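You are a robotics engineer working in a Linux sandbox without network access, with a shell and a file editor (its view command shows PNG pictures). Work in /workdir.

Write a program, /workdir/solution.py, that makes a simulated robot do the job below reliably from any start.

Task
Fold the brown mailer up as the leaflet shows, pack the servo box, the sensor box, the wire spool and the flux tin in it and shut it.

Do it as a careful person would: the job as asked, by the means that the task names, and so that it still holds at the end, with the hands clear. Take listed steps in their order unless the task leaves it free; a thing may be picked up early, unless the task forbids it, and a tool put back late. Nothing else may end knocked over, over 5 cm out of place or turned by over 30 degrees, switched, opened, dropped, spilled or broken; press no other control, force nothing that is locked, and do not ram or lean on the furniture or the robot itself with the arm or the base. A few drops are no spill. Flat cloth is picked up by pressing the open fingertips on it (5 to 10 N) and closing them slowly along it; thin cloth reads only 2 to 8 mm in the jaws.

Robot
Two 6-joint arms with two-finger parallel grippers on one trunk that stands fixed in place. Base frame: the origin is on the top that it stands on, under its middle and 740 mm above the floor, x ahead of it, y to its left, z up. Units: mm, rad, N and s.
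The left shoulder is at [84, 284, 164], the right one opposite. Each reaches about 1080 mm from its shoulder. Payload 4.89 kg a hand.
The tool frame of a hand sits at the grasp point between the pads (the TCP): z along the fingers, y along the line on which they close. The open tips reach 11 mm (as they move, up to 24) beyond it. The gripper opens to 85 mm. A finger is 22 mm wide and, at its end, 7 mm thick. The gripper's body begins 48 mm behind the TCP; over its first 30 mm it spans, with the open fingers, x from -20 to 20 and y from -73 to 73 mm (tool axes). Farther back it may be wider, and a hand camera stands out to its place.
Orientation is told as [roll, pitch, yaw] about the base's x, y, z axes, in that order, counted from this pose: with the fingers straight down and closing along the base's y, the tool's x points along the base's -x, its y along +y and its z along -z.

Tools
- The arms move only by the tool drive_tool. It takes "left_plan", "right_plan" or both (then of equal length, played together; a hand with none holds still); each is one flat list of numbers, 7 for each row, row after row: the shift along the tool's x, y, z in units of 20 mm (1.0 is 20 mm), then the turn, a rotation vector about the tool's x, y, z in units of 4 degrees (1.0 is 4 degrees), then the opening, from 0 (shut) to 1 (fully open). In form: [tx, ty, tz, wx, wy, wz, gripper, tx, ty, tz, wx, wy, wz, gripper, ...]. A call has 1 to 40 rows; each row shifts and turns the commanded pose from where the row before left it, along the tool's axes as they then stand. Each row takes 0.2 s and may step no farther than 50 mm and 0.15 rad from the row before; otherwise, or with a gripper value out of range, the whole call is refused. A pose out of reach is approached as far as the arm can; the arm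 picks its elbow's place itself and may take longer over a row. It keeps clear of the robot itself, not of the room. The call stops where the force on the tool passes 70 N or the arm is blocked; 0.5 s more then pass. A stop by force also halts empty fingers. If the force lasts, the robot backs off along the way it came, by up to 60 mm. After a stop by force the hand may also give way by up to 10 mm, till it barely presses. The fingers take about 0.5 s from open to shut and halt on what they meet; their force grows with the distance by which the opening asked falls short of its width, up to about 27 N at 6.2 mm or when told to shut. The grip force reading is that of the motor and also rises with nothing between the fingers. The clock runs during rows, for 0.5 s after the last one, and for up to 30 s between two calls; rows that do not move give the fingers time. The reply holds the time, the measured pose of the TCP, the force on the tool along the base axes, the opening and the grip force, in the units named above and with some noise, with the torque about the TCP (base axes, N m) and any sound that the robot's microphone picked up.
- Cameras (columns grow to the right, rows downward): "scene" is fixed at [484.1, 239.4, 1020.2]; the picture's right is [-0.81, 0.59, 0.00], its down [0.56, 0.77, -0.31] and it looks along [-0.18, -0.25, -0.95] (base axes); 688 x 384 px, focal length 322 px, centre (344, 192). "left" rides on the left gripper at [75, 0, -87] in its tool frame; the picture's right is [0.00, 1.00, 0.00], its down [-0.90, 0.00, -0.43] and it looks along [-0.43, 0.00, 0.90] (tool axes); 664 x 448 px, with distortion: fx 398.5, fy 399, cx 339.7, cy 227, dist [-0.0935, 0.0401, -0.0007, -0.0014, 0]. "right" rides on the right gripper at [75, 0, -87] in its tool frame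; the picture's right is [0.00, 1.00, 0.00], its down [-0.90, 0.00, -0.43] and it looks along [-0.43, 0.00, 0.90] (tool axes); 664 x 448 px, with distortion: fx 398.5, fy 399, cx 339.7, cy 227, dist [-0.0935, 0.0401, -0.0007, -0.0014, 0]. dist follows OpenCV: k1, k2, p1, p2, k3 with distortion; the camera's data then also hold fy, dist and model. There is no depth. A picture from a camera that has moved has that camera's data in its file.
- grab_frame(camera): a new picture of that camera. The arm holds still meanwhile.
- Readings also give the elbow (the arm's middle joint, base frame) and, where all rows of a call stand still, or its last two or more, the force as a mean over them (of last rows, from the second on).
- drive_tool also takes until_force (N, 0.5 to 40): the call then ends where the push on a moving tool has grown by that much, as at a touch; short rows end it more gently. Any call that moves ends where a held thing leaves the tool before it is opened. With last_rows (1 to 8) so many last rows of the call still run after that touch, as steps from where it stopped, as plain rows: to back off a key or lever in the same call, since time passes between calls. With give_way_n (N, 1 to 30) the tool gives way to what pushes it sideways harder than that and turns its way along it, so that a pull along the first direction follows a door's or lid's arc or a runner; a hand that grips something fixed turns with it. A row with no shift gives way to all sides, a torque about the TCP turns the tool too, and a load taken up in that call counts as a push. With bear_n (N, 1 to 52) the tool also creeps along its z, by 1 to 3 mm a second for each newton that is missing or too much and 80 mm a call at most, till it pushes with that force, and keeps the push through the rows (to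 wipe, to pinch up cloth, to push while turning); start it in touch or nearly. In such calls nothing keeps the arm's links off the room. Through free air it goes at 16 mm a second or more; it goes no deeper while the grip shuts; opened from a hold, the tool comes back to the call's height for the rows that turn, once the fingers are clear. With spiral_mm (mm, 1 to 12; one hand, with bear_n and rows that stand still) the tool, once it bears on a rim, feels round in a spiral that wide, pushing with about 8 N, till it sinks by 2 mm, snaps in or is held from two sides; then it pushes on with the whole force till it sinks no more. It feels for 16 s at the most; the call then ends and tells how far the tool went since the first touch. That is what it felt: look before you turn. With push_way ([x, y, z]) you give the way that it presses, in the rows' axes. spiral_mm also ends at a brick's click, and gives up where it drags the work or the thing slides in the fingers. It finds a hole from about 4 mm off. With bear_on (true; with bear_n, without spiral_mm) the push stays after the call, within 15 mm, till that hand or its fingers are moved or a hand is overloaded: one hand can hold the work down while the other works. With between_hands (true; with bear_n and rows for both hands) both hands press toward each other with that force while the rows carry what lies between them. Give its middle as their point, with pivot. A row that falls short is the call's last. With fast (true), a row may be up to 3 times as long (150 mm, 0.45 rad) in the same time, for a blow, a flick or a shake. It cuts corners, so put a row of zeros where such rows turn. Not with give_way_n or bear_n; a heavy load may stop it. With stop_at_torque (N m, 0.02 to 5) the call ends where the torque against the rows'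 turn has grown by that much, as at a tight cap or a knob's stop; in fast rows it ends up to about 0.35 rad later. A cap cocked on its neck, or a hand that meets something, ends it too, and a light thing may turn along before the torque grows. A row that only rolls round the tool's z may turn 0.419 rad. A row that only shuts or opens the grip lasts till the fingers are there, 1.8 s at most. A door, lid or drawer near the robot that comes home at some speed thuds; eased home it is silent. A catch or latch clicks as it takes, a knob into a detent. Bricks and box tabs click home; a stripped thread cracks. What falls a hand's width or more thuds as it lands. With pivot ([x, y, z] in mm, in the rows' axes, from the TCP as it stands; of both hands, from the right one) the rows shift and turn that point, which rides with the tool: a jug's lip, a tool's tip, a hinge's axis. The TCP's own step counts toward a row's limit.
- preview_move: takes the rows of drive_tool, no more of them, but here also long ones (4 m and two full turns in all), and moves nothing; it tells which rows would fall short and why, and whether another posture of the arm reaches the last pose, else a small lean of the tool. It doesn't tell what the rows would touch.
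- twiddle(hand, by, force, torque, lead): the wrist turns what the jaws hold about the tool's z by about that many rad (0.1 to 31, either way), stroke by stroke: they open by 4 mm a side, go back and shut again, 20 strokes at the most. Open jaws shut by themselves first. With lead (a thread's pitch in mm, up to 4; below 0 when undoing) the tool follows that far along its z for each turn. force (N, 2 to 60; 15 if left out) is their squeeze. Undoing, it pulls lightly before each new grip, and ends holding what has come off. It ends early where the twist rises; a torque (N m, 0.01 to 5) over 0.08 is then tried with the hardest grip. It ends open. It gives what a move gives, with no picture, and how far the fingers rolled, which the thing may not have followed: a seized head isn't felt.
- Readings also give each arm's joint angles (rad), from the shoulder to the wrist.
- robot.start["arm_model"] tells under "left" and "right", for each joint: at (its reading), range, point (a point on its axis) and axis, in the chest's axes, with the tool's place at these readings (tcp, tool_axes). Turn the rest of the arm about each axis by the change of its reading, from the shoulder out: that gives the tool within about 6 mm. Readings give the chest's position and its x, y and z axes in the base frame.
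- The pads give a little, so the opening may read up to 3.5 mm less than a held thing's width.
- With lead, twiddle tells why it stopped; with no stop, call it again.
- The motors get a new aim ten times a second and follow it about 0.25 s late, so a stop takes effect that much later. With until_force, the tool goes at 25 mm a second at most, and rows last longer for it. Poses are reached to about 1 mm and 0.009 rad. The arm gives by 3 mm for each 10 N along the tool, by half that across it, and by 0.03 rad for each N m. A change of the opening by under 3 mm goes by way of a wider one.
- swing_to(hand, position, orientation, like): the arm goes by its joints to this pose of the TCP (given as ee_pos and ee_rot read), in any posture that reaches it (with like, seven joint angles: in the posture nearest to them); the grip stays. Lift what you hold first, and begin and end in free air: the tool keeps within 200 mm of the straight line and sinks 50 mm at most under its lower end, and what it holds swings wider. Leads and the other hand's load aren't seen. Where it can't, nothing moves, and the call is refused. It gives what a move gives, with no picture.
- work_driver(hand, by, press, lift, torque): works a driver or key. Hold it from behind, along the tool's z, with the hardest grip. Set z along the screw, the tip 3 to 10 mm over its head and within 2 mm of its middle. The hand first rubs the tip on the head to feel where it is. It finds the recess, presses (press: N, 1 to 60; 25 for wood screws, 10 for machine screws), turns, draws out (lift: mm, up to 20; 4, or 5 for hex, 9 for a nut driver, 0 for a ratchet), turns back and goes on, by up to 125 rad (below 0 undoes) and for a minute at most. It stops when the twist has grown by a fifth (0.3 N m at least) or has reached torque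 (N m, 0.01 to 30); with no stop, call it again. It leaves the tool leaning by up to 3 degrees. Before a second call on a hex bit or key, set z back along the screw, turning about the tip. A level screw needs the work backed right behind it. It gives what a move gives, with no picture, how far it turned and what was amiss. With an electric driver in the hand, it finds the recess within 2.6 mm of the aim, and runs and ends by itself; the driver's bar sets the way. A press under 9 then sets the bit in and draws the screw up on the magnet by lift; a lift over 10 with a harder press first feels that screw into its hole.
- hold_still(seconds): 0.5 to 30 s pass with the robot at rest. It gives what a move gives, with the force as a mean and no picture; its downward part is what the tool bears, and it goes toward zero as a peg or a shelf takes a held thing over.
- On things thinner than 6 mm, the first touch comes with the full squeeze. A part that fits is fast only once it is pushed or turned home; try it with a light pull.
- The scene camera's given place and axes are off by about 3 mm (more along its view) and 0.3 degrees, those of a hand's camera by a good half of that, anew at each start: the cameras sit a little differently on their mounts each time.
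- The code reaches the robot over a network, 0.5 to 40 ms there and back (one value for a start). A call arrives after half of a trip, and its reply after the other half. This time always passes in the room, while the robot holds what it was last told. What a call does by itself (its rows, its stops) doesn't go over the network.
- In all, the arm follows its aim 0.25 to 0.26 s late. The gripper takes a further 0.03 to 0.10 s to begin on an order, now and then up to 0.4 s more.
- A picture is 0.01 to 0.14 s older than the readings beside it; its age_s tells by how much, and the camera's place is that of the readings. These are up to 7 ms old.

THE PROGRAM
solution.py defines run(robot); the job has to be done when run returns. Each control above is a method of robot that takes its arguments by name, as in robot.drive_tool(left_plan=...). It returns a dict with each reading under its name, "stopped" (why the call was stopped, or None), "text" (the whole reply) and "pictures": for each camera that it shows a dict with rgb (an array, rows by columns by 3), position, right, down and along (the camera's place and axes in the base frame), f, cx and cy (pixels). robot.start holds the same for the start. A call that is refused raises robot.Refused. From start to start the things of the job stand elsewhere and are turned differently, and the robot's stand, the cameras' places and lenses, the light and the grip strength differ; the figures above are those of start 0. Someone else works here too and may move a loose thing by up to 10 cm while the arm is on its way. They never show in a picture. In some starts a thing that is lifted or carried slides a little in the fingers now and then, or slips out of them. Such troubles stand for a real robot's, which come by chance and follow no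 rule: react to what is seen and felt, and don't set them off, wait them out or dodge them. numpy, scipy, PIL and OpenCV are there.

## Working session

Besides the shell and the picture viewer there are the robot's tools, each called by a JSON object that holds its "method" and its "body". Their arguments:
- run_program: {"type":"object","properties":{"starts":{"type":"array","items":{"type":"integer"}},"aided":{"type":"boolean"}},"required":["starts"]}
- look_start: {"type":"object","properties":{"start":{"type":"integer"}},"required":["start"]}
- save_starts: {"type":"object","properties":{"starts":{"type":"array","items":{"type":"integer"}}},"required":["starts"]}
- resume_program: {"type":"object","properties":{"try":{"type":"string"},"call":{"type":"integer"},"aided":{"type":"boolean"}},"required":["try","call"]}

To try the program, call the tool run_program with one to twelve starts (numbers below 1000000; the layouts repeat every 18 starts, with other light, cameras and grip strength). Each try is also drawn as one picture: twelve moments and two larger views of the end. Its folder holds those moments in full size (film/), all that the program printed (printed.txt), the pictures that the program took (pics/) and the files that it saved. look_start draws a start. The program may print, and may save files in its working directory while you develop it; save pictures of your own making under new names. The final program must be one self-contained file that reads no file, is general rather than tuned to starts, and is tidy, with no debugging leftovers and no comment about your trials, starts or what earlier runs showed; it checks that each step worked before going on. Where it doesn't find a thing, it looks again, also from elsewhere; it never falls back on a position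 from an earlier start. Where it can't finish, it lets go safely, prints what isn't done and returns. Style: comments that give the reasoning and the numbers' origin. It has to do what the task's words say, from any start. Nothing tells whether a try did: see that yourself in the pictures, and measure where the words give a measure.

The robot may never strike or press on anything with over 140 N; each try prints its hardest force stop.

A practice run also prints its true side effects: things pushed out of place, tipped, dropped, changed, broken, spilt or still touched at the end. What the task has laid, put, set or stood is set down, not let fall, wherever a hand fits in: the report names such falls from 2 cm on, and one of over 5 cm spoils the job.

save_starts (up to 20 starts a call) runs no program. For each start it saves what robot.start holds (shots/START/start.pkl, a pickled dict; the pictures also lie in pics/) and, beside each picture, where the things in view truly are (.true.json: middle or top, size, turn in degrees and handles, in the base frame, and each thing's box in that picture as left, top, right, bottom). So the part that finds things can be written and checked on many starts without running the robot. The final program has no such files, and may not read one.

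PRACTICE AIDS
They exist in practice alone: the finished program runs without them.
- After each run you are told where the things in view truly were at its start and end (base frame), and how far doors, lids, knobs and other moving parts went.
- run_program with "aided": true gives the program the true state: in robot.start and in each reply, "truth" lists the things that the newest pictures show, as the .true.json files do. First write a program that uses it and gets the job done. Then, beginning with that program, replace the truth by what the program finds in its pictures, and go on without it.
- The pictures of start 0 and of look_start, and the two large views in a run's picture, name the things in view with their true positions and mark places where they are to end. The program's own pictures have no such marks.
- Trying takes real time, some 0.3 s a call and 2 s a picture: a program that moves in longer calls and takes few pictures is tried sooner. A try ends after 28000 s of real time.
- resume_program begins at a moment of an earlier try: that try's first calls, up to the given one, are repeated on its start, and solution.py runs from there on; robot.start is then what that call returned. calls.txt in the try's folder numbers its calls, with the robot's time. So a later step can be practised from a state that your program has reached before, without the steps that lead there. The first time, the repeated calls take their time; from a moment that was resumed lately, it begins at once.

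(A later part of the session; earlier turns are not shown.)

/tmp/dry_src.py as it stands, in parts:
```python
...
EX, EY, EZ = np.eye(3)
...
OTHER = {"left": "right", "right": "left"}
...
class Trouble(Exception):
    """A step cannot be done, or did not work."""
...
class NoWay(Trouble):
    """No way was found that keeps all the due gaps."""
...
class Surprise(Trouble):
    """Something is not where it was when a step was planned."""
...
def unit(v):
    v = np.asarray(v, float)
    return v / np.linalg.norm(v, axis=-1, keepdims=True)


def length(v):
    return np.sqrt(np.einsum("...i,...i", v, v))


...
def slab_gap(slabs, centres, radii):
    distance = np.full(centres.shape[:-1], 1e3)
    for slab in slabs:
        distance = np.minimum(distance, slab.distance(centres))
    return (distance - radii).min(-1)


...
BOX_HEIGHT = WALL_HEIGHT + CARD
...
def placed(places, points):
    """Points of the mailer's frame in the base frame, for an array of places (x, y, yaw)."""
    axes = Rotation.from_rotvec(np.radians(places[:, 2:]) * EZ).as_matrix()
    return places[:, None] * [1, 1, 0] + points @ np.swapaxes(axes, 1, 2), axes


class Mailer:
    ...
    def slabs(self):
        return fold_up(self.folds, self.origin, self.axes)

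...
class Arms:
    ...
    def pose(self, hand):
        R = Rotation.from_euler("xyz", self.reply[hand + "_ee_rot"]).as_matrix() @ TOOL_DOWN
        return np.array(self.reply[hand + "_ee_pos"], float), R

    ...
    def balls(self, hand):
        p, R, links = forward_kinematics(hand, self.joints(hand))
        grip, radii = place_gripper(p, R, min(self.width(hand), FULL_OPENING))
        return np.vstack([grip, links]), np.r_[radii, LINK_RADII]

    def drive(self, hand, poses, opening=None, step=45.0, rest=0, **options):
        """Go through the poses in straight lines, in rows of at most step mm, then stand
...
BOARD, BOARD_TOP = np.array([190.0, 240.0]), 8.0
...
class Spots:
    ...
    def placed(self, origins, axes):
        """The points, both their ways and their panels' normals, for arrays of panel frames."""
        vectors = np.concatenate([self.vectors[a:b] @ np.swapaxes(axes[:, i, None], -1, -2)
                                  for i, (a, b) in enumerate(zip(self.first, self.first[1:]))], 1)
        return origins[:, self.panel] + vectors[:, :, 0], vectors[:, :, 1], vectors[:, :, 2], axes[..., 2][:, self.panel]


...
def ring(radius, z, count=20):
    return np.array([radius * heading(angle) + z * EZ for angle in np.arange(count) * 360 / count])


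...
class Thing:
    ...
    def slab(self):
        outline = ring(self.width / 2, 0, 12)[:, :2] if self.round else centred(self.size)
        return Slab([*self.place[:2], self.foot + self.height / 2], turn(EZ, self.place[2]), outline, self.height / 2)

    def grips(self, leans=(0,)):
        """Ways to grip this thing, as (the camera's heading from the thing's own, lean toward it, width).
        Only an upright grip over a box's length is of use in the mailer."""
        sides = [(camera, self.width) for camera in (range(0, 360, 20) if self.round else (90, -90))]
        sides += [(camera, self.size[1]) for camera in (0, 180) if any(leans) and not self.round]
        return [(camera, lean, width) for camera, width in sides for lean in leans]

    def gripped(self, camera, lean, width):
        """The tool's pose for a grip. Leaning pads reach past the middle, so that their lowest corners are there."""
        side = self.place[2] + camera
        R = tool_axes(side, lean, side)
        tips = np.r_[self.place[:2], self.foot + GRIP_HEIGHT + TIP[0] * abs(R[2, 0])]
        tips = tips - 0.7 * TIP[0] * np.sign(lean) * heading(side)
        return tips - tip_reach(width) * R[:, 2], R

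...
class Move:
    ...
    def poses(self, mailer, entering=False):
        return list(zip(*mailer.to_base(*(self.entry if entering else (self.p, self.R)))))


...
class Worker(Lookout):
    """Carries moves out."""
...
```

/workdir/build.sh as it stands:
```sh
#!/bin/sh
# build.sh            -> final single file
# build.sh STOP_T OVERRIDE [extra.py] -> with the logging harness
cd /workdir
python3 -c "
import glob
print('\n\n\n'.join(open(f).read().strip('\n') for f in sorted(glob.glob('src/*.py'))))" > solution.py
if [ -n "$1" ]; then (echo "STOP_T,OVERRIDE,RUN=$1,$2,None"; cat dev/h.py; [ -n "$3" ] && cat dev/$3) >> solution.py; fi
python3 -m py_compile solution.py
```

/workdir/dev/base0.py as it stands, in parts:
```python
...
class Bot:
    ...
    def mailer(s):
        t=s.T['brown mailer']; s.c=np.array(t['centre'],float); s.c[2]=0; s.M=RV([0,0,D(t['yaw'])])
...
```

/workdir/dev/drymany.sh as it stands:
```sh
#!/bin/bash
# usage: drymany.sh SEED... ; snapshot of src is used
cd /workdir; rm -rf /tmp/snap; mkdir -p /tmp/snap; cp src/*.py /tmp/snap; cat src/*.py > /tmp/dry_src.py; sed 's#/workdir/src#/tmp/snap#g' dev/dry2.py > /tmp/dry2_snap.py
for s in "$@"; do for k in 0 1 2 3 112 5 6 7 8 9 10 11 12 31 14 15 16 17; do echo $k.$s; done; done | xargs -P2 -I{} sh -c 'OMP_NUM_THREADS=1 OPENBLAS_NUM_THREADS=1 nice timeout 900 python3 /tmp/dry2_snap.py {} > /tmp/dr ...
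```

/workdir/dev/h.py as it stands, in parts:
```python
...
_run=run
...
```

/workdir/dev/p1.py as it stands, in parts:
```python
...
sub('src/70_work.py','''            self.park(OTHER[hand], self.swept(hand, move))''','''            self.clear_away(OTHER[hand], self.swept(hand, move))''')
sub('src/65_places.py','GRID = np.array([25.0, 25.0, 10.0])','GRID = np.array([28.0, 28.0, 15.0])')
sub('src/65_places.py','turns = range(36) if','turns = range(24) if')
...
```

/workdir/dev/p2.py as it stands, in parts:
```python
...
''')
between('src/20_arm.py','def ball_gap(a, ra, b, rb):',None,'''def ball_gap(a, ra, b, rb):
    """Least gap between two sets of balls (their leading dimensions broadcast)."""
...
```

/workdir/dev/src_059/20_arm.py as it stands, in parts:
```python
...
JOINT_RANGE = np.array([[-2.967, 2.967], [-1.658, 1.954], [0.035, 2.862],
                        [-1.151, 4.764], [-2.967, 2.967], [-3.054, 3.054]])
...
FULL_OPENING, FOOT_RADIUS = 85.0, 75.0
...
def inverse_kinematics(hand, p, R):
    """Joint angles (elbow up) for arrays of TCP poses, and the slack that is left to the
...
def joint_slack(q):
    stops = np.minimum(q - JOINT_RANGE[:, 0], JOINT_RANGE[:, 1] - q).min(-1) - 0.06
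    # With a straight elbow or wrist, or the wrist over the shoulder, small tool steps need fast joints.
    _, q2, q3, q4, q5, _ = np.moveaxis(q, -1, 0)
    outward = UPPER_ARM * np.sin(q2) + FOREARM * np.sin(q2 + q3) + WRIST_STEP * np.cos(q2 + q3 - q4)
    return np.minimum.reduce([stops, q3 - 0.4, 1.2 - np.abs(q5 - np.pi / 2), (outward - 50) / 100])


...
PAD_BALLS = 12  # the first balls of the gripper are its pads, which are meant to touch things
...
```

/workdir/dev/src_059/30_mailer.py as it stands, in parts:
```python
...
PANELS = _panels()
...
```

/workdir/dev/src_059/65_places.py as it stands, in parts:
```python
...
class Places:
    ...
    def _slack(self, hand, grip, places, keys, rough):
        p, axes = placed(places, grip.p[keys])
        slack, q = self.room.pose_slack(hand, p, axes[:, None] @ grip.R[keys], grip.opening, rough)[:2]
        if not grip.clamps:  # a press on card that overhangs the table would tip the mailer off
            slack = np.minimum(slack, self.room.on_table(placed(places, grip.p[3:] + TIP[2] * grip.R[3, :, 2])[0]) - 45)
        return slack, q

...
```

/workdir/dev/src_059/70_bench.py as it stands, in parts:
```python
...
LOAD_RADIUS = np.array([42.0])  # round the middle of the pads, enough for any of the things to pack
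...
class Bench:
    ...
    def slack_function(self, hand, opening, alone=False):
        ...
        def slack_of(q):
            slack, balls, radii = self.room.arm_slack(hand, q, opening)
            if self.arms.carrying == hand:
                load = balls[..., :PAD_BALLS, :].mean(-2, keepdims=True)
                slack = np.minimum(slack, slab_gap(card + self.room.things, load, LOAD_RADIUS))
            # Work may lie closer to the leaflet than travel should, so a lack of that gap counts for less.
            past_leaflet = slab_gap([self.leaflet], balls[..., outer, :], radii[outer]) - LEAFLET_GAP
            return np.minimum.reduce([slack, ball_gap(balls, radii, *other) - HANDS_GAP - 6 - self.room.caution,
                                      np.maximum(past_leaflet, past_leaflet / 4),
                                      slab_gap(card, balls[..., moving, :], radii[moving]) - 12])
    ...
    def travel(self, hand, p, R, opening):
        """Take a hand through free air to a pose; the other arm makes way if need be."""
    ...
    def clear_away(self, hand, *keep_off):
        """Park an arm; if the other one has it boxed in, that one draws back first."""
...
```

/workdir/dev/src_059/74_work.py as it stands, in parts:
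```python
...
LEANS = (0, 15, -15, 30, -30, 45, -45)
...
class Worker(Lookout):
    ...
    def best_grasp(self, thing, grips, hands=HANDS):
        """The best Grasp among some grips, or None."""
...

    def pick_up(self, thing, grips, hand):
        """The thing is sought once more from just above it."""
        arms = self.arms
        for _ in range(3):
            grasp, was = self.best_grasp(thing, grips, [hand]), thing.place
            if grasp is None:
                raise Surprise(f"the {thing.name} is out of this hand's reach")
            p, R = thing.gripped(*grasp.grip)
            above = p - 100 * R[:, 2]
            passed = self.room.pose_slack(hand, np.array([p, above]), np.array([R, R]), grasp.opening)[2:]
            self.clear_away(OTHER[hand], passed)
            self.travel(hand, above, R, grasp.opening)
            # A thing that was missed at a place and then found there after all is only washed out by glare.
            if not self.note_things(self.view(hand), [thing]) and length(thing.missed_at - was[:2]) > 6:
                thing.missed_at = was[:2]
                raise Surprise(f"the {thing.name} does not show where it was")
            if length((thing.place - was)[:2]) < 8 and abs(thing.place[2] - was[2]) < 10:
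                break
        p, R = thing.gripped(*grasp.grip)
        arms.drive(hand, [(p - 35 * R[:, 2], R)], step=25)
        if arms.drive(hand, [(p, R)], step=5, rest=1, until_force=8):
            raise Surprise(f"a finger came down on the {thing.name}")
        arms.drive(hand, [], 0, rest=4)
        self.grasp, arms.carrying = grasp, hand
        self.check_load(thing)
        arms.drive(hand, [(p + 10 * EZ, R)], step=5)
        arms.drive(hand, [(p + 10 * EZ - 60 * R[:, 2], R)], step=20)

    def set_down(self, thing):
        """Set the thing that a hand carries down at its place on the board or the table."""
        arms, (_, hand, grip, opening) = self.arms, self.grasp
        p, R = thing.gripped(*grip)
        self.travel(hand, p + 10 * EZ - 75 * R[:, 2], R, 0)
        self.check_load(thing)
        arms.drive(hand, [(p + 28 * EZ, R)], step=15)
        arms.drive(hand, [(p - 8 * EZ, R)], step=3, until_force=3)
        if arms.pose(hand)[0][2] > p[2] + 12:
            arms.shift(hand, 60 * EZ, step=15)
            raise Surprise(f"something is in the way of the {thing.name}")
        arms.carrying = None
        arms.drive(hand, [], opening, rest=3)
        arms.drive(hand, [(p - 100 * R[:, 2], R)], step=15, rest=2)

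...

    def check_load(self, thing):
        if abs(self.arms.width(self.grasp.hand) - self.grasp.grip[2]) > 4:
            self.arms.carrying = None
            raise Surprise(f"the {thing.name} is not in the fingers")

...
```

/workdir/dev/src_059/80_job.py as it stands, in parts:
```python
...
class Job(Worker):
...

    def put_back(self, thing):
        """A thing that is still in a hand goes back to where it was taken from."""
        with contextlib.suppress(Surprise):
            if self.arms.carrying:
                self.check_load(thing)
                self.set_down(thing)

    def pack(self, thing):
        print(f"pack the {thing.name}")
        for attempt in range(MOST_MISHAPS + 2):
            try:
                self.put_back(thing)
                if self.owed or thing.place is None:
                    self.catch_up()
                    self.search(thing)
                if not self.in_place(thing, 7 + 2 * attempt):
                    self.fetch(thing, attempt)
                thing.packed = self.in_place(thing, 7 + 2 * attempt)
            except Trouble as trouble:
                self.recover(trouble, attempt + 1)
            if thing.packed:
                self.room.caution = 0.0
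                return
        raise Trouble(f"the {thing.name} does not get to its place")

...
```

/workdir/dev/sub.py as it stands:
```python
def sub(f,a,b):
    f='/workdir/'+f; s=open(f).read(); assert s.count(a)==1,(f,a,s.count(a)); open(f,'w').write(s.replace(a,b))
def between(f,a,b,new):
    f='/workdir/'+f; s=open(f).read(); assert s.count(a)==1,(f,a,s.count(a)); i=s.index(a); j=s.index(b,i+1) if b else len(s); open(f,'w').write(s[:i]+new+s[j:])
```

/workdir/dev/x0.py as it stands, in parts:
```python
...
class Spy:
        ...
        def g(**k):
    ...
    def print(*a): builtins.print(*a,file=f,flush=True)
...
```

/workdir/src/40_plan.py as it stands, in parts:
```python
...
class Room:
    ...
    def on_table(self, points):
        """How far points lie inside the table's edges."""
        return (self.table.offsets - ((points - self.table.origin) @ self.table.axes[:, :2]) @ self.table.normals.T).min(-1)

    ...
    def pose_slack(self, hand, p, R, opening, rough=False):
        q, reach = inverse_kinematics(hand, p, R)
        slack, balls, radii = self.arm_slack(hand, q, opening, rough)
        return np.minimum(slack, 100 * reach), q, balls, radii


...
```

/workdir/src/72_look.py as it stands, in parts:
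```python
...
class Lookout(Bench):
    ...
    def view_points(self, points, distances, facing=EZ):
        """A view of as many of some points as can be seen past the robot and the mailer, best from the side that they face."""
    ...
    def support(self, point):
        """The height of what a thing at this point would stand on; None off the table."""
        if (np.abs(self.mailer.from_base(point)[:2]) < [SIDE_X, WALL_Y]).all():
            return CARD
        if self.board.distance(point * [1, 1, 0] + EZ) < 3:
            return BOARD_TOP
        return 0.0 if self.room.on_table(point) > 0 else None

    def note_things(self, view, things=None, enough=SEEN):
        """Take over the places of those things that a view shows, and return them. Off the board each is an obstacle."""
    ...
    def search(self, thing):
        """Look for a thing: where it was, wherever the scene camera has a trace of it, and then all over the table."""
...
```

```bash
cd /workdir && cat src/72_look.py; cat dev/dry2.py
```

```text
# ---------------------------------------------------------------------------- looking
CAMERA_PLACE, CAMERA_AXES = np.array([75.0, 0, -87]), unit([[0, 1, 0], [-0.9, 0, -0.43], [-0.43, 0, 0.9]])
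CAMERA_FIELD = np.array([0.78, 0.53])  # tangents of half a picture's width and height
GAZE = unit([-0.23, 0, 0.97])  # the middle of what the fingers leave free of the picture, in tool axes
VIEW_TOOLS = np.array([tool_axes(side, lean, side + aside) for side in range(0, 360, 30)
                       for lean, aside in ((0, 0), (18, 0), (35, 0), (-15, 0), (25, 90), (25, -90))])
LOAD_CORNERS = np.array(list(itertools.product((-26, 26), (-31, 31), (0, 32))))  # round a thing in the fingers, in tool axes
SEEN, HINTED = 0.55, 0.2  # scores of a thing that is plainly seen, and of a trace that is worth a closer look


class Lookout(Bench):
    """Keeps track of the room, the mailer and the things to pack."""

    def __init__(self, robot):
        super().__init__(robot)
        self.mounts, self.casts = {camera: np.zeros(6) for camera in CAMERA_SLOTS}, {camera: [] for camera in CAMERA_SLOTS}
        self.things, self.board = things_to_pack(), None
        self.doubts = 0  # how many glances have led to a second look since the last step

    def view(self, camera, picture=None):
        balls, radii = zip(*[self.arms.balls(hand) for hand in HANDS])
        view = View(picture or self.arms.picture(camera), np.vstack(balls), np.concatenate(radii), camera, self.casts[camera])
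        return view.corrected(self.mounts[camera])

    def of_mailer(self, view):
        """The board and the leaflet's drawings are as brown as the mailer, and the things hide parts of it."""
        hulls = [self.leaflet.corners(), self.board.corners(BOARD_TOP / 2)]
        for thing in self.things:
            if thing.packed:
                thing.place = self.spot_for(thing)
            if thing.place is not None:
                slab = thing.slab().grown(5)
                hulls.append(np.vstack([slab.corners(slab.half), slab.corners(-slab.half)]))
        if self.arms.carrying:
            p, R = self.arms.pose(self.arms.carrying)
            hulls.append(p + LOAD_CORNERS @ R.T)
        return functools.reduce(View.without, hulls, view)

    def telling(self, eye, shown):
        """Narrows a viewpoint's shown() to the points that of_mailer leaves in its picture."""
        return lambda points: shown(points) & ~(self.leaflet.met_by(eye, points) | self.board.met_by(eye, points))

    def spot_for(self, thing):
        return self.mailer.place + self.mailer.axes @ [*thing.spot, 0]

    def view_from_best(self, target, distances, doubt, hands=HANDS):
        """Take a free hand to a viewpoint, and a picture from there. doubt(hand, eye, axes, shown) is what
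        a viewpoint would leave open, where shown(points) tells which of some points it sees."""
        arms, R = self.arms, np.tile(VIEW_TOOLS, (len(distances), 1, 1))
        eyes = target - np.repeat(distances, len(VIEW_TOOLS))[:, None] * (R @ GAZE)
        p, options, rated = eyes - R @ CAMERA_PLACE, [], []
        for hand in hands:
            if not self.holding or self.holding[0] != hand:
                q, reach = inverse_kinematics(hand, p, R)
                some = np.flatnonzero(reach > 0)
                costs = (length((q[some] - arms.joints(hand)) * JOINT_SWEEP) / 600
                         - comfort(self.slack_function(hand, arms.opening[hand])(q[some]) - 5))
                options += [(cost, hand, i, q[i]) for cost, i in zip(costs, some) if np.isfinite(cost)]
        for cost, hand, i, q in sorted(options, key=lambda option: option[0])[:90]:
            if len(rated) > 9 and cost > min(rated)[0]:
                break
            own, other = self.room.arm_slack(hand, q, arms.opening[hand])[1:], arms.balls(OTHER[hand])
            balls, radii = np.vstack([own[0], other[0], MAST_BALLS[:, :3]]), np.r_[own[1], other[1], MAST_BALLS[:, 3]]
            axes = CAMERA_AXES @ R[i].T

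            def shown(points):
                rays = unit(points - eyes[i])
                framed = (np.abs(rays @ axes[:2].T) < (rays @ axes[2])[:, None] * CAMERA_FIELD).all(1)
                return framed & ~hidden(eyes[i], rays, balls, radii + 5)
            rated.append((cost + doubt(hand, eyes[i], axes, shown), hand, i))
        for detours, count in ((False, 10), (True, 3)):
            for _, hand, i in sorted(rated)[:count]:
                path = self.path_to(hand, p[i], R[i], arms.opening[hand], detours=detours)
                if path:
                    arms.follow(hand, path, rest=2)
                    return self.view(hand)
        raise Trouble("no hand gets to where it could look")

    def view_points(self, points, distances, facing=EZ):
        """A view of as many of some points as can be seen past the robot and the mailer, best from the side that they face."""
        screens = standing(self.mailer.slabs()).values()

        def doubt(hand, eye, axes, shown):
            visible = np.all([shown(points)] + [~screen.met_by(eye, points) for screen in screens], axis=0)
            return 12 * (1 - visible.mean()) + 4 * (1 - unit(eye - points.mean(0)) @ facing)
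        return self.view_from_best(points.mean(0), distances, doubt)

    def view_mailer(self, state, information, wanted, contest=None, distances=(300, 380), hands=HANDS, earlier=()):
        """A view from where the standard deviations of a state would come closest to the wanted ones, and a contest be settled.
        One from the same side as an earlier one would only repeat its mistakes."""
        rims = Rims(state)
        weights = 0.3 + np.minimum(length(rims.motions[3:]).T @ (1 / wanted[3:SHAPE]), 1)

        def doubt(hand, eye, axes, shown):
            shown = self.telling(eye, shown)
            visible = shown(rims.points)
            left_open = sigmas(information + rims.promise(hand, eye, axes, visible))
            return (((left_open / wanted) ** 2).sum() + 3 * (1 - visible.mean())
                    + (4 * contest.doubts(eye, shown).sum() if contest else 0)
                    + 3 * sum(ramp(length(eye - view.eye), 160, 40) for view in earlier))
        return self.of_mailer(self.view_from_best(weights @ rims.points / weights.sum(), distances, doubt, hands))

    def find_room(self, views, margin):
        """Returns whether all was plainly seen. The leaflet and the board are taken so much bigger than they are."""
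        table = find_table(views)
        leaflet, leaflet_score = find_leaflet(views, table)
        self.leaflet = leaflet_slab(leaflet)
        views = [view.without(self.leaflet.corners()) for view in views]
        blank, blank_score = find_blank(views, table)
        self.mailer = Mailer(*blank)
        board, board_score = find_board(views, table, self.mailer)
        self.board = Slab([*board[:2], BOARD_TOP / 2], turn(EZ, board[2]), centred(BOARD), BOARD_TOP / 2)
        loaded_board = Slab([*board[:2], 13], self.board.axes, centred(BOARD), 14)
        self.room = Room(table, walls_by(table, leaflet, board), [self.leaflet.grown(margin), loaded_board.grown(margin / 4)],
                         {hand: self.arms.joints(hand)[0] for hand in HANDS})
        return min(leaflet_score, blank_score, board_score) > 0.25

    def survey(self):
        """A first guess at the room from the start's pictures is enough to go and look at its parts."""
        views = [self.view(camera, picture) for camera, picture in self.arms.robot.start["pictures"].items()]
        self.find_room(views, 40)
        for hand in HANDS:
            with contextlib.suppress(Trouble):
                self.rise_over_leaflet(hand)
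        for distances in ((450, 550), (350, 620), (400, 500)):
            for points, facing in ((self.board.corners(), EZ), (self.leaflet.corners(), self.leaflet.axes[:, 2]),
                                   (self.mailer.origin + rim_points(FLAT) @ self.mailer.axes.T, EZ)):
                with contextlib.suppress(Trouble):
                    views.append(self.view_points(np.vstack([points, points.mean(0)]), distances, facing))
            views.append(self.view("scene"))
            if self.find_room(views, 0):
                break
            self.find_room(views, 40)
            views = views[-8:]
        else:
            raise Trouble("the blank, the board or the leaflet was not found")
        self.calibrate()
        for view in views:
            self.note_things(view)

    def calibrate(self):
        """The flat blank, seen from several sides, tells how the hands' cameras sit on their mounts."""
        state, views = state_of(self.mailer), []
        spread, wanted = spreads(30, 0.01, 0.65), spreads(1.0, np.inf, 0.16)
        wanted[CAMERA_SLOTS["scene"]] = np.inf
        fit = Fit(state, np.diag(spread ** -2.0), spread, 1.0)
        for hand in HANDS:
            with contextlib.suppress(Trouble):
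                self.clear_away(OTHER[hand], (self.mailer.origin + np.outer([100, 250, 400], EZ), np.full(3, 170.0)))
            for _ in range(3):
                with contextlib.suppress(Trouble):
                    view = self.view_mailer(state, fit.information, wanted, None, (240, 360), [hand])
                    alone = self.judge([view], [state], {}, spreads(15, 0.01))
                    if alone.match < 0.7:
                        continue
                    # Pictures from before someone moved the blank are of no use any more.
                    views = views * bool(length((alone.state - state)[:3] * [1, 1, 3]) < 14) + [view]
                    state[:3] = alone.state[:3] if len(views) == 1 else state[:3]
                    fit = refined(views, state, state, spread, (8, 6, 4, 2.5, 2, 2))
                    state[:3], self.mailer = fit.state[:3], self.mailer.moved(*fit.state[:3])
        if not views:
            raise Trouble("the blank cannot be made out")
        self.mounts.update({hand: fit.state[CAMERA_SLOTS[hand]] for hand in HANDS})

    def judge(self, views, guesses, limits, spread):
        fit = fitted(views, guesses, limits, spread)
        if borne_out(views, fit, 0.8):
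            return fit
        return refitted(views, views + [self.of_mailer(self.view("scene"))], fit, guesses, limits, spread)

    def adopt(self, state):
        mailer = mailer_of(state)
        flat, fast = dict.fromkeys(lying_flat(mailer.folds), 0.0), dict.fromkeys(held_fast(mailer.folds), 90.0)
        self.mailer = mailer.folded({**flat, **fast})

    def look(self, outcomes=({},), limits=None, place=4.0, keenness=2.0):
        """See what became of the mailer. Outcomes are likely changes of its folds, the likeliest first; limits are the
        ranges of the creases that may have changed, first the one that matters most and should be seen to so many degrees."""
        limits, guesses = limits or {}, [state_of(self.mailer.folded(changes)) for changes in outcomes]
        spread, views = spreads(place, 2.0, special={name: 12 for name in limits}), []
        wanted = spreads(0.9, np.inf, np.inf, {name: 5 if i else keenness for i, name in enumerate(limits)})
        wanted[CAMERA_SLOTS["scene"]] = np.inf
        fit, before = Fit(guesses[0], np.diag(spread ** -2.0), spread, 0.0), self.mailer
        try:
            for _ in range(3):
                self.adopt(fit.state)
                expected, *rivals = [np.r_[fit.state[:3], state[3:]] for state in guesses + [fit.state]]
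                views.append(self.view_mailer(fit.state, fit.information, wanted, Contest(expected, rivals), earlier=views))
                fit = self.judge(views, guesses, limits, spread)
                credible = len(views) > 1 or oddity(fit.state, expected) < 0.5
                if credible and fit.match > 0.75 and (fit.sigma < 2.6 * wanted).all():
                    break
        finally:
            self.mailer = before
        if not pinned_down(fit):
            raise Lost("the mailer cannot be made out")
        self.adopt(fit.state)

    def seek_mailer(self):
        """Look all over the table for a mailer that is not where it should be."""
        views, table = [self.view("scene")], self.room.table
        for y in (-350, 0, 350):
            with contextlib.suppress(Trouble):
                views.append(self.view_points(table.at(0, y) + np.vstack([ring(300, 0, 8), ring(120, 0, 8)]), (500, 600)))
        places = np.array([(*table.at(x, y)[:2], yaw) for x in range(-375, 376, 25) for y in range(-550, 551, 25)
                           for yaw in range(0, 360, 20)])
        self.adopt(relocated([self.of_mailer(view) for view in views], state_of(self.mailer), places, 10))

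    def glance(self, hand):
        """Check and sharpen what is known of the mailer, from where a hand is about to go in. One that does not fit
        is followed up by a proper look. It may just show too little, so after that only a gross misfit counts."""
        view = self.view(hand)
        views = [self.of_mailer(view)]
        fit = fitted(views, [state_of(self.mailer)], {}, spreads(2.2, 2.0))
        if borne_out(views, fit, 0.62):
            self.adopt(fit.state)
        elif self.doubts < (4 if fit.match < 0.35 else 1):
            self.doubts += 1
            raise Surprise("the mailer does not look as it did")
        return view

    def might_be(self, alternatives):
        """Which of some other foldings of the shut box the pictures cannot rule out."""
        box = self.mailer.folded({"lid": 90.0, "tuck": 90.0})
        contest = Contest(state_of(box), [state_of(box.folded(changes)) for changes in alternatives])
        possible = np.ones(len(alternatives), bool)

        def doubt(hand, eye, axes, shown):
            return 25 * contest.doubts(eye, self.telling(eye, shown))[possible].mean()

        for _ in range(3):
            view = self.view_from_best(box.origin + 75 * EZ, (300, 380), doubt)
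            possible &= ~contest.refuted(self.of_mailer(view))
            if not possible.any():
                break
        return possible

    def support(self, point):
        """The height of what a thing at this point would stand on; None off the table."""
        if (np.abs(self.mailer.from_base(point)[:2]) < [SIDE_X, WALL_Y]).all():
            return CARD
        if self.board.distance(point * [1, 1, 0] + EZ) < 3:
            return BOARD_TOP
        return 0.0 if self.room.on_table(point) > 0 else None

    def note_things(self, view, things=None, enough=SEEN):
        """Take over the places of those things that a view shows, and return them. Off the board each is an obstacle."""
        view, found = view.without(self.leaflet.corners()), []
        for thing in things or self.things:
            score, place, foot = thing.sought(view, self.support)
            if score > enough:
                if thing.place is not None:  # a box looks the same when turned by half, a round thing always
                    place[2] = thing.place[2] + (0 if thing.round else wrap(place[2] - thing.place[2], 180))
                thing.place, thing.foot = place, foot
                found.append(thing)
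        self.room.things[2:] = [thing.slab() for thing in self.things if thing.place is not None and not thing.foot]
        return found

    def search(self, thing):
        """Look for a thing: where it was, wherever the scene camera has a trace of it, and then all over the table."""
        def targets():
            if thing.place is not None:
                yield thing.slab().origin, 110
            yield self.board.origin, 150
            yield self.mailer.origin, 120
            if self.note_things(self.view("scene"), [thing], HINTED):
                yield thing.slab().origin, 60
            spots = [self.room.table.at(x, y) for x in (-280, 0, 280) for y in (-450, -150, 150, 450)]
            yield from [(spot, 170) for spot in sorted(spots, key=lambda spot: length(spot - self.board.origin))]

        for middle, radius in targets():
            with contextlib.suppress(Trouble):
                points = middle + np.vstack([ring(radius, 0, 8), ring(radius / 3, 0, 8)])
                view = self.view_points(points, (330, 420))
                if thing in self.note_things(view, [other for other in self.things if other is thing or not other.packed]):
                    return
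        raise Trouble(f"the {thing.name} was not found")

# kinematic dry run of the whole job: perception is stubbed with the expected outcome
import sys,time,os,pickle,json; sys.path[:0]=['/workdir','/workdir/dev']
import numpy as np, types
S=types.ModuleType('solution'); sys.modules['solution']=S
exec(compile(''.join(open('/workdir/src/'+f).read() for f in sorted(os.listdir('/workdir/src'))),'/tmp/dry_src.py','exec'),S.__dict__)
x0=open('/workdir/dev/x0.py').read(); exec(x0[x0.index('def wall('):x0.index('class Spy')],S.__dict__)
import fake
np.set_printoptions(precision=1,suppress=True,linewidth=200)
start,seed=map(int,(sys.argv[1]+'.0').split('.')[:2]); rng=np.random.default_rng(seed*100+start); N=float(seed>0); robot=fake.Fake(S,start); T={t['name']:t for t in robot.start['truth']}; robot.l['text']=''; robot.start['text']=''
if seed>=10:
    famA=start%18 in (0,2,3,5,6,7,9,12,17)
    PL=[(338,334),(298,369),(414,378),(421,371),(276,387),(268,392),(402,392),(403,391),(418,374)] if famA else [robot.start['left_ee_pos'][:2]]
    PR=[(475,25),(556,-65),(388,34),(468,77),(561,-22),(474,-7)] if famA else [(205,-785),(196,-825),(163,-803),(390,-403),(333,-452),(343,-502)] if start%18 not in (11,16) else [(391,-403),(415,-428),(338,-449),(391,-457)]
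    for h,P in (('left',PL),('right',PR)):
        p=np.r_[P[rng.integers(len(P))],rng.uniform(235,340)]
        if h=='left' and not famA: continue
        for l in (robot.start,robot.l): l[h+'_ee_pos']=p; l[h+'_joint angles']=np.insert(S.inverse_kinematics(h,p,S.TOOL_DOWN)[0],2,0)
def hs(seconds): robot.l=dict(robot.l,time=robot.l['time']+seconds); return robot.l
robot.hold_still=hs; robot.preview_move=lambda **k:dict(text="")
L,W,J=S.Lookout,S.Worker,S.Job; t0=time.process_time(); pics=[0]
class V:
    def without(s,p): return s
def view(b,camera,picture=None):
    v=V(); v.camera=camera; pics[0]+=1
    if camera!='scene':
        p,R=b.arms.aim[camera]; v.eye=p+R@S.CAMERA_PLACE; v.axes=S.CAMERA_AXES@R.T; B=[b.arms.balls(h) for h in S.HANDS]; v.B=np.vstack([B[0][0],B[1][0],S.MAST_BALLS[:,:3]]),np.r_[B[0][1],B[1][1],S.MAST_BALLS[:,3]]
    return v
L.view=view
def refined(views,state,expected,spread,reaches=0):
    I=np.diag(spread**-2.); r=S.Rims(state)
    for v in views:
        rays=S.unit(r.points-v.eye); I=I+r.promise(v.camera,v.eye,v.axes,(abs(rays@v.axes[:2].T)<(rays@v.axes[2])[:,None]*S.CAMERA_FIELD).all(1)&~S.hidden(v.eye,rays,*v.B))
    return S.Fit(state,I,S.sigmas(I),1.)
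S.refined=refined
def judge(b,views,guesses,limits,spread):
    g=guesses[0].copy(); g[:3]+=N*rng.normal(size=3)*[1.2,1.2,.6]
    for n in list(limits)[:1]: g[S.SLOT[n]]+=N*rng.normal()*(1 if len(limits)==2 and 'lid' in limits and 'back' in limits else 2)
    if N and 'back' not in limits and 65<g[S.SLOT['back']]<82: g[S.SLOT['back']]=rng.uniform(70.5,80)
    if N and not b.holding and len(views)==1 and limits and rng.random()<.05:
        for _ in range(20):
            h=g.copy(); h[:3]+=np.r_[S.heading(rng.uniform(0,360))[:2]*rng.uniform(30,100),rng.uniform(-10,10)]; m=S.mailer_of(h)
            if b.room.card_slack(m.origin+S.rim_points(m.folds)@m.axes.T)>-5 and b.room.on_table(m.origin)>80 and min(S.slab_gap(list(m.slabs().values()),*b.arms.balls(k)) for k in S.HANDS)>10: print('   MOVED',h[:3]-g[:3]); g=h; break
    f=refined(views,g,0,spread)
    if VERB: print('     view',len(views),views[-1].camera,f.sigma[:3],[round(f.sigma[S.SLOT[n]],1) for n in limits])
    return f
L.judge=judge; L.of_mailer=lambda b,v:v; S.fitted=lambda views,G,l,sp:refined(views,G[0]+np.r_[N*rng.normal(size=3)*[.8,.8,.4],np.zeros(len(G[0])-3)],0,sp); S.borne_out=lambda *a:True; VERB=len(sys.argv)>2
def find_room(b,views,margin):
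    k=start%18; r=S.true_room(k)
    for sl in r.things+[r.table]: sl.__init__(sl.origin+N*rng.normal(size=3)*[4,4,0],sl.axes,sl.outline,sl.half)
    pass; b.leaflet=r.things[0]; bd=S.LAY[k][2]; b.board=S.Slab([*bd[:2],4],S.turn(S.EZ,bd[2]),S.centred(S.BOARD),4)
    tb=S.Slab(r.table.at(425,600),r.table.axes,S.centred(S.TABLE),0.); b.room=S.Room(tb,S.walls_by(tb,np.array(S.LAY[k][1]),np.array(bd)),[r.things[0].grown(margin),r.things[1].grown(margin/4)],{h:b.arms.joints(h)[0] for h in S.HANDS}); b.mailer=S.Mailer(*S.LAY[k][0]); return True
L.find_room=find_room
def note(b,view,things=None,enough=0):
    for i,t in enumerate(b.things):
        if t.place is None:
            t.place=np.r_[T[t.name]['centre'][:2],T[t.name]['yaw']] if t.name in T else np.r_[b.board.at(*[(50,60),(-50,60),(50,-60),(-50,-60)][i])[:2],0]
    return things or b.things
L.note_things=note; S.Thing.slide_in=lambda *a:0
W.press=lambda *a,**k:None
S.Arms.force=lambda s,h:np.zeros(3)
want=[3.]; wd=S.Arms.width
S.Arms.width=lambda s,h:wd(s,h) or want[0]
bo=W.bring_out
def bring_out(b,t,ag): was=t.place; bo(b,t,ag); want[0]=3.; print("   brought out",was,t.place,b.grasp)
W.bring_out=bring_out
pk=J.pack
def pack(b,t):
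    if N and rng.random()<.3:
        was=t.place.copy(),t.foot
        for _ in range(30):
            t.place=was[0]+np.r_[S.heading(rng.uniform(0,360))[:2]*rng.uniform(30,100),rng.uniform(-30,30)]; ar=t.place*[1,1,0]+S.ring(36,0,8); ft={b.support(p) for p in ar}
            if ft in({0.},{S.BOARD_TOP}) and S.slab_gap([o.slab() for o in b.things if o is not t]+list(b.mailer.slabs().values())+[b.leaflet],ar+10*S.EZ,0)>5 and np.hypot(t.place[0]-60,abs(t.place[1])-420)>120: t.foot=ft.pop(); print('   MOVED',t.name,t.place,t.foot); break
        else: t.place,t.foot=was
    pk(b,t); want[0]=3.; print('   t=%.0f cpu=%.0f'%(b.arms.reply['time'],time.process_time()-t0))
J.pack=pack
pu=W.pick_up
def pick_up(b,t,g,h):
    want[0]=g[0][2]
    try: pu(b,t,g,h)
    except S.Trouble: want[0]=3.; raise
so=W.stow
def stow(b,*a):
    try: so(b,*a)
    finally: want[0]=3.
W.stow=stow
W.pick_up=pick_up
def pick(b,h,m): b.arms.drive(h,m.poses(b.mailer)[1:],step=10)
W.pick=pick
la=J.latch
def latch(b,h,m,s): la(b,h,m,s); b.clicked[s]=True
J.latch=latch
sl=W.slide
def slide(b,h,g,c):
    u=c.copy(); u[:,2]=np.unwrap(u[:,2],period=360); P=S.placed(np.linspace(u[:-1],u[1:],9).reshape(-1,3),S.rim_points(b.mailer.folds,8))[0]
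    print('   slide',h,'clamp' if g.clamps else 'drag',c[0],c[-1],len(c),'GAP %.0f/%.0f'%(b.room.card_slack(P).min()+12,S.slab_gap([b.leaflet],P,0).min())); sl(b,h,g,c)
W.slide=slide
pr=W.prepare
def tl(b,h,m): b.arms.drive(h,m.poses(b.mailer)[1:2]); return True
W.try_lid=tl; L.might_be=lambda b,a:np.zeros(len(a),bool)
bt=S.Route.by_trees
def by_trees(r,tr):
    t=time.process_time(); p=bt(r,tr); print('      trees',r.hand,r.ends*57.3 if not p else '',r.end_slack,p and len(p),'%.1fs'%(time.process_time()-t)); return p
S.Route.by_trees=by_trees
def prepare(b,task):
    st=task.staff(b.room,b.mailer,b.holding); print('   t=%.0f cpu=%.0f'%(b.arms.reply['time'],time.process_time()-t0),st and '%.1f/%.1f %s'%(st[0],task.ideal,st[1]),end=' '); return pr(b,task)
W.prepare=prepare
if not os.environ.get('NORUN'): S.run(robot); print('END t=%.0f cpu=%.0f pics=%d'%(robot.l['time'],time.process_time()-t0,pics[0]))
```

```bash
cd /workdir && cat > /tmp/e.py <<'E'
from dev.sub import *
sub('src/20_arm.py','''    stops = np.minimum(q - JOINT_RANGE[:, 0], JOINT_RANGE[:, 1] - q).min(-1) - 0.06
''','''    stops = np.minimum(q - JOINT_RANGE[:, 0], JOINT_RANGE[:, 1] - q).min(-1) - 0.09  # the robot keeps 5 degrees off them
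''')
sub('src/65_places.py','''        if not grip.clamps:  # a press on card''','''        held = placed(places, grip.p[3:])[0]
        slack = np.minimum(slack, 100 * inverse_kinematics(hand, held, axes[:, None] @ grip.R[3:])[1])
        if not grip.clamps:  # a press on card''')
sub('src/70_bench.py','''                load = balls[..., :PAD_BALLS, :].mean(-2, keepdims=True)
                slack = np.minimum(slack, slab_gap(card + self.room.things, load, LOAD_RADIUS))
''','''                # The ball round a load is wider than the load, so a lack of this gap counts for less.
                past = slab_gap(card + self.room.things, balls[..., :PAD_BALLS, :].mean(-2, keepdims=True), LOAD_RADIUS)
                slack = np.minimum(slack, np.maximum(past, past / 2))
''')
f='src/74_work.py'
sub(f,'''            p, R = thing.gripped(*grasp.grip)
            above = p - 100 * R[:, 2]
            passed = self.room.pose_slack(hand, np.array([p, above]), np.array([R, R]), grasp.opening)[2:]
            self.clear_away(OTHER[hand], passed)
            self.travel(hand, above, R, grasp.opening)
''','''            self.come_over(hand, *thing.gripped(*grasp.grip), grasp.opening)
''')
sub(f,'''    def pick_up(self, thing, grips, hand):
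''','''    def come_over(self, hand, p, R, opening):
        """Take a hand to 100 mm short of a pose, with the other arm clear of the rest of its way."""
        above = p - 100 * R[:, 2]
        self.clear_away(OTHER[hand], self.room.pose_slack(hand, np.array([p, above]), np.array([R, R]), FULL_OPENING)[2:])
        self.travel(hand, above, R, opening)

    def pick_up(self, thing, grips, hand):
''')
between(f,'    def set_down(self, thing):','    def check_load(self, thing):','''    def set_down(self, thing, moved):
        """Set the thing that a hand carries down, so that it stands like its moved copy."""
        arms, (_, hand, grip, opening) = self.arms, self.grasp
        p, R = moved.gripped(*grip)
        self.check_load(thing)
        self.come_over(hand, p, R, 0)
        self.check_load(thing)
        arms.drive(hand, [(p + 28 * EZ, R)], step=15)
        arms.drive(hand, [(p - 8 * EZ, R)], step=3, until_force=3)
        if arms.pose(hand)[0][2] > p[2] + 12:
            arms.shift(hand, 60 * EZ, step=15)
            raise Surprise(f"something is in the way of the {thing.name}")
        arms.carrying, thing.place, thing.foot = None, moved.place, moved.foot
        arms.drive(hand, [], opening, rest=3)
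        arms.drive(hand, [(p - 100 * R[:, 2], R)], step=15, rest=2)
        self.note_things(self.view(hand), [thing])

    def put_back(self, thing):
        """A thing that is still in a hand goes back to where it was taken from, or else to a free spot."""
        with contextlib.suppress(Trouble):
            if self.arms.carrying:
                self.set_down(thing, thing)
        if self.arms.carrying:
            self.set_down(thing, self.free_spot(thing, self.grasp))

    def unload(self):
        """Set a carried thing straight down. From something high it would fall, so the hand then tries farther out."""
        arms, hand = self.arms, self.arms.carrying
        for _ in range(4 if hand else 0):
            p = arms.aim[hand][0]
            arms.shift(hand, -EZ * (p[2] - 15), step=5, until_force=3)
            if arms.pose(hand)[0][2] < BOX_HEIGHT:
                arms.carrying = None
                arms.drive(hand, [], self.grasp.opening, rest=3)
                arms.shift(hand, 80 * EZ, step=15)
                return
            arms.shift(hand, 30 * EZ, step=15)
            arms.shift(hand, 60 * unit((p - self.mailer.origin) * [1, 1, 0]), step=5, until_force=3)

    def free_spot(self, thing, grasp):
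        """A copy of a thing at a spot nearby, where this grasp can leave it and from where it can be taken upright."""
        about = [other.slab() for other in self.things if other is not thing and other.place is not None]
        about, best = about + list(self.mailer.slabs().values()), (-np.inf, None)
        for shift in self.rng.normal(size=(400, 3)) * [1, 1, 0.6] * np.linspace(60, 220, 400)[:, None]:
            moved = copy.copy(thing)
            moved.place = thing.place + shift
            middle = moved.place * [1, 1, 0]
            around = middle + ring(LOAD_RADIUS[0], 0, 8)
            feet = {self.support(point) for point in around}
            level = feet in ({0.0}, {BOARD_TOP}) and self.room.on_table(around).min() > 20
            if level and slab_gap(about, middle[None] + 10 * EZ, LOAD_RADIUS) > 8:
                moved.foot = feet.pop()
                grasps = self.best_grasp(moved, [grasp.grip], [grasp.hand]), self.best_grasp(moved, thing.grips())
                if all(grasps):
                    best = max(best, (sum(g.merit for g in grasps) - length(shift) / 100, moved), key=lambda spot: spot[0])
            if best[0] > -1:
                break
        if best[1] is None:
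            raise Trouble(f"there is no free spot for the {thing.name}")
        return best[1]

    def bring_out(self, thing, again):
        """A thing close to an arm's foot or to a wall can only be taken by a leaning hand, so it is moved to a free spot."""
        view = self.view_points(thing.slab().origin + ring(120, 0, 8), (380, 460))
        self.note_things(view, [other for other in self.things if not other.packed])
        for other in self.things:
            if other.place is None:
                self.search(other)
        some = [grip for grip in thing.grips(LEANS) if not again or self.rng.random() < 0.5]  # a new try is to differ
        grasp = self.best_grasp(thing, some) or self.best_grasp(thing, thing.grips(LEANS))
        if grasp is None:
            raise NoWay(f"no hand gets at the {thing.name}")
        moved = self.free_spot(thing, grasp)
        self.pick_up(thing, [grasp.grip], grasp.hand)
        self.set_down(thing, moved)

''')
between('src/80_job.py','    def put_back(self, thing):','    def pack(self, thing):','')
E
cat dev/sub.py; PYTHONPATH=. python3 /tmp/e.py && ./build.sh && grep -n "def check_load" -B4 -A3 src/74_work.py && grep -n "def pack" -B5 -A3 src/80_job.py
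python3 -c "import subprocess; subprocess.Popen(['dev/drymany.sh','11'], start_new_session=True, stdout=subprocess.DEVNULL, stderr=subprocess.DEVNULL, stdin=subprocess.DEVNULL)"; sed -n '/^\[10[0-9] /,/^\[20[0-9] /p' runs/062_start148/log.txt | cut -c1-180
```

```text
def sub(f,a,b):
    f='/workdir/'+f; s=open(f).read(); assert s.count(a)==1,(f,a,s.count(a)); open(f,'w').write(s.replace(a,b))
def between(f,a,b,new):
    f='/workdir/'+f; s=open(f).read(); assert s.count(a)==1,(f,a,s.count(a)); i=s.index(a); j=s.index(b,i+1) if b else len(s); open(f,'w').write(s[:i]+new+s[j:])
415-        moved = self.free_spot(thing, grasp)
416-        self.pick_up(thing, [grasp.grip], grasp.hand)
417-        self.set_down(thing, moved)
418-
419:    def check_load(self, thing):
420-        if abs(self.arms.width(self.grasp.hand) - self.grasp.grip[2]) > 4:
421-            self.arms.carrying = None
422-            raise Surprise(f"the {thing.name} is not in the fingers")
237-        self.clear_away(OTHER[hand], self.swept(hand, move))
238-        self.pick_up(thing, thing.grips(), hand)
239-        self.stow(hand, move, thing)
240-        self.doubts = 0
241-
242:    def pack(self, thing):
243-        print(f"pack the {thing.name}")
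244-        for attempt in range(MOST_MISHAPS + 2):
245-            try:
[103 t229]       judge [102] right match 0.95 stray 0.02 sig [1.  1.  0.2] [] 0.6s
[103 t229]     look err [1.  0.7 0.5]  
[103 t229]   slide right drag [-113.8 -175.   -38.5] [-211.8  -35.   -38.5] 11
[105 t233]     glance m1.00 s0.00 moved [ 0.2 -0.5  0.1] err [1.4 0.4 0.6]  
[118 t255]       judge [117] right match 1.00 stray 0.02 sig [1.  0.9 0.2] [] 0.5s
[118 t255]     look err [-0.4  1.  -0.1] back=0(+10) lid=-0(-16) BAD
[118 t255]   slide right drag [-141.6 -135.   -41.1] [-239.6  -65.   -41.1] 11
[120 t261]     glance m1.00 s0.00 moved [ 0.4 -0.5  0. ] err [ 0.2  0.9 -0.1] back=0(+10) lid=-0(-16) BAD
[134 t285]       judge [134] right match 1.00 stray 0.00 sig [1.  0.9 0.2] [] 0.0s
[134 t285]     look err [ 0.4  0.2 -0.2] back=-0(+9) lid=0(-16) BAD
[137 t290]     glance m1.00 s0.00 moved [ 0.1 -0.6  0. ] err [ 0.9 -0.2 -0.2] back=-0(+9) lid=0(-16) BAD
[145 t306]     glance m0.82 s0.05 moved [-0.5 -0.9  0.1] err [ 1.2  0.2 -0.1] back=0(+9) lid=-0(-16) BAD
[146 t306]   prepared right [  50.1 -105.9   69.3] [ 20.8   0.  -97.8] hold (array([65.1,  6.4, 25.4]), array([-55.7, -32.1, -76.6])) cpu 25 real 225 mem 245
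[146 t306] start the front wall
[157 t327]       judge [157] right match 0.92 stray 0.00 sig [1.3 1.4 0.4] [3.4] 0.0s
[157 t327]     look err [ 1.3  0.6 -0. ] front=25(-1) back=0(+10) lid=-0(-15) BAD
[163 t342]     glance m0.85 s0.01 moved [-1.7  0.7 -0.2] err [ 1.1  1.3 -0.2] back=-0(+9) lid=-0(-15) BAD
[172 t353]     glance m0.59 s0.04 moved [0. 0. 0.] err [ 1.1  1.3 -0.2] back=0(+9) lid=-0(-15) BAD
[172 t353] (the mailer does not look as it did)
[178 t364]       judge [178] right match 1.00 stray 0.00 sig [0.9 0.9 0.2] [] 0.0s
[178 t364]     look err [ 0.3  1.4 -0.2] back=0(+9) lid=-0(-16) BAD
[180 t366]     glance m0.93 s0.00 moved [-0.8  0.5  0.1] err [-0.6  1.3 -0.2] back=0(+9) lid=-0(-16) BAD
[188 t376]     glance m1.00 s0.00 moved [-0.2 -1.4  0. ] err [-0.5  0.8 -0.2] back=0(+8) lid=0(-16) BAD
[189 t376]   prepared right [  30.  -123.6   34.5] [ -0.   25.9 -96.6] hold (array([-33.4,  39.1,  25.4]), array([ 32.1, -55.7, -76.6])) cpu 27 real 274 mem 245
[189 t376] fold the front wall
[196 t401]       judge [196] right match 0.99 stray 0.00 sig [1.2 1.1 0.2] [1.3, 2.7, 2.8] 0.1s
[196 t401]     look err [ 0.5  1.  -0.1] front=87(+1) back=0(+8) lid=-0(-16) fe+=-13(+0) fe-=-13(-1) BAD
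[196 t401]   slide right clamp [-207.9 -143.6  -43.1] [-207.9 -143.6  -13.1] 3
[203 t413]     glance m1.00 s0.00 moved [-0.7 -2.2 -0.2] err [ 0.  -1.  -0.4] back=0(+8) lid=-0(-16) BAD
```

```bash
cd /workdir && grep -n "def lying_flat" -A14 src/*.py | cut -d- -f3- ; grep -n "def held_fast" -A10 src/*.py | cut -d- -f3-; grep -n "def refitted" -A32 src/56_fit.py | cut -d- -f2-; grep -n "lying_flat" src/*.py
```

```text
src/30_mailer.py:125:def lying_flat(folds):
    """The panels that the table keeps flat. The pictures tell an angle to a few degrees only."""
    flat = []
    for name, (parent, *_) in PANELS.items():
        if parent is None or parent in flat and folds[name] < 4:
            flat.append(name)
    return flat


def standing(slabs):
    """Those panels that stand up in a hand's way."""
    return {name: slab for name, slab in slabs.items()
            if slab.axes[2, 2] < np.cos(np.radians(STARTED)) or slab.corners()[:, 2].max() > 0.8 * WALL_HEIGHT}


src/30_mailer.py:118:def held_fast(folds):
    """The creases that are kept at a right angle by the box itself."""
    if shut(folds):
        return list(PANELS)[1:]
    return [name for s in SIDES if latched(folds, s) for name in double_wall(s)]


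def lying_flat(folds):
    """The panels that the table keeps flat. The pictures tell an angle to a few degrees only."""
    flat = []
    for name, (parent, *_) in PANELS.items():
298:def refitted(views, wider_views, fit, guesses, limits, spread):
    """A fit that the pictures do not bear out is weighed against two others: that a panel of the long
    chain was knocked, and that someone has moved the mailer. They have to be clearly better."""
    knocked = {name: fit.state[SLOT[name]] + np.array([-28, 20]) for name in ("back", "lid", "tuck")}
    loose, far = spread.copy(), np.r_[10, 10, 4, spread[3:]]
    loose[[SLOT[name] for name in knocked]] = 12
    steps = np.arange(-120, 121, 12.0)
    shifts = np.array(list(itertools.product(steps, steps, np.arange(-24, 25, 8.0))))
    fits = [fit, fitted(views, [fit.state], {**knocked, **limits}, loose),
            fitted(views, [relocated(wider_views, guess, guess[:3] + shifts) for guess in guesses[:2]], limits, far)]
    scores = likeness(wider_views, np.array([fit.state for fit in fits]), 4.5)
    return fits[np.argmax(np.where([True] + [other.match > 0.62 for other in fits[1:]], scores - [0, 4, 6], -np.inf))]


def relocated(views, state, places, tries=3):
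    """The state at or near that one of some places where the mailer best fits the pictures."""
    def states(places):
        return np.column_stack([places, np.tile(state[3:], (len(places), 1))])

    spots = FACES.placed(*panel_frames(states(np.zeros((1, 3)))))[0][0, ::2]
    scores = np.zeros(len(places))
    for some, view in itertools.product(np.array_split(np.arange(len(places)), len(places) // 500 + 1), views):
        scores[some] += view.read((view.brown - 0.7) * view.free, placed(places[some], spots)[0]).sum(1)
    starts = []
    for _ in range(tries):
        starts.append(places[scores.argmax()])
        scores[length((places - starts[-1]) * [1, 1, 2]) < 30] = -np.inf
    return states(max((climb(lambda p: likeness(views, states(p), 7.0), start, (6, 6, 3), 2) for start in starts),
                      key=lambda found: found[1])[0][None])[0]
src/30_mailer.py:125:def lying_flat(folds):
src/72_look.py:174:        flat, fast = dict.fromkeys(lying_flat(mailer.folds), 0.0), dict.fromkeys(held_fast(mailer.folds), 90.0)
```

```bash
cd /workdir && cat > /tmp/e.py <<'E'
from dev.sub import *
sub('src/30_mailer.py','''    flat = []
    for name, (parent, *_) in PANELS.items():
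        if parent is None or parent in flat and folds[name] < 4:
''','''    flat = []
    folds = {**folds, "back": folds["back"] + min(folds["lid"], 0)}  # a lid cannot slope down into the table
    for name, (parent, *_) in PANELS.items():
        if parent is None or parent in flat and folds[name] < 4:
''')
E
PYTHONPATH=. python3 /tmp/e.py; for r in 055 057 058; do for d in runs/${r}_*; do echo $d $(grep -o "END cpu.*" $d/log.txt) $(stat -c %y $d/log.txt | cut -c12-19); done; done; cat dev/x30.py; free -m
```

```text
runs/055_start63 END cpu 30 real 974 4227 2 14:23:41
runs/055_start71 END cpu 40 real 1028 4215 2 14:24:34
runs/055_start80 END cpu 60 real 1156 4248 2 14:26:52
runs/055_start82 END cpu 37 real 1037 4224 2 14:24:44
runs/055_start86 END cpu 56 real 1235 4219 2 14:28:02
runs/055_start87 END cpu 52 real 1145 4239 2 14:26:39
runs/057_start100 END cpu 44 real 871 5481 2 15:21:26
runs/057_start77 END cpu 43 real 908 5471 2 15:22:01
runs/057_start89 END cpu 53 real 838 5491 2 15:21:02
runs/057_start92 END cpu 32 real 748 5463 2 15:19:22
runs/057_start96 END cpu 42 real 782 5500 2 15:20:08
runs/057_start98 END cpu 60 real 956 5467 2 15:22:50
runs/058_start102 END cpu 41 real 882 6577 2 15:54:04
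runs/058_start104 END cpu 85 real 1076 6586 2 15:57:20
runs/058_start90 END cpu 33 real 761 6622 2 15:52:18
runs/058_start93 END cpu 134 real 527 6603 2 15:48:13
runs/058_start97 END cpu 40 real 794 6613 2 15:52:50
runs/058_start99 END cpu 50 real 892 6599 2 15:54:17

def RUN(robot):
    rng=np.random.default_rng(int(abs(robot.start['left_ee_pos'][0])*10)); at={int(rng.integers(0,5)),int(rng.integers(5,12)),int(rng.integers(13,18))}; count=[0,0]; which=int(rng.integers(0,4))
    old=Worker.prepare
    def prepare(b,task):
        if count[0] in at:
            b.let_go()
            for _ in range(30):
                d=np.r_[(rng.uniform(60,100)*heading(rng.uniform(0,360)))[:2],rng.uniform(-15,15)]
                m=b.mailer.moved(*(b.mailer.place+d))
                if task.staff(b.room,m,None): print('(INJECT mailer',d,')'); b.mailer=m; break
        count[0]+=1
        return old(b,task)
    Worker.prepare=prepare
    old2=Worker.pick_up
    def pick_up(b,t,g,h):
        if count[1]==which:
            d=np.r_[(rng.uniform(60,100)*heading(rng.uniform(0,360)))[:2],rng.uniform(-30,30)]; t.place=t.place+d; print('(INJECT',t.name,d,')')
        count[1]+=1
        return old2(b,t,g,h)
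    Worker.pick_up=pick_up
    _run(robot)
               total        used        free      shared  buff/cache   available
Mem:            3984         507        3290          13         424        3477
Swap:              0           0           0
```

```bash
cd /workdir && cat > dev/x31.py <<'E'

def RUN(robot):
    rng=np.random.default_rng(int(abs(robot.start['right_ee_pos'][2])*10)); which=int(rng.integers(0,4)); twice=[rng.random()<.6]; count=[0]
    old=Worker.stow
    def stow(b,h,m,t):
        count[0]+=1
        if count[0]-1==which:
            b.travel(h,*m.poses(b.mailer)[0],0); raise Trouble('INJECT in stow')
        return old(b,h,m,t)
    Worker.stow=stow
    old2=Worker.set_down
    def set_down(b,t,m):
        if t is m and twice[0]: twice[0]=False; print('(INJECT in set_down)'); raise NoWay('x')
        old2(b,t,m); print('(set down',t.name,t.place,t.foot,')')
    Worker.set_down=set_down
    _run(robot)
E
./build.sh 4000 0 x31.py
```

```text
(no output)
```

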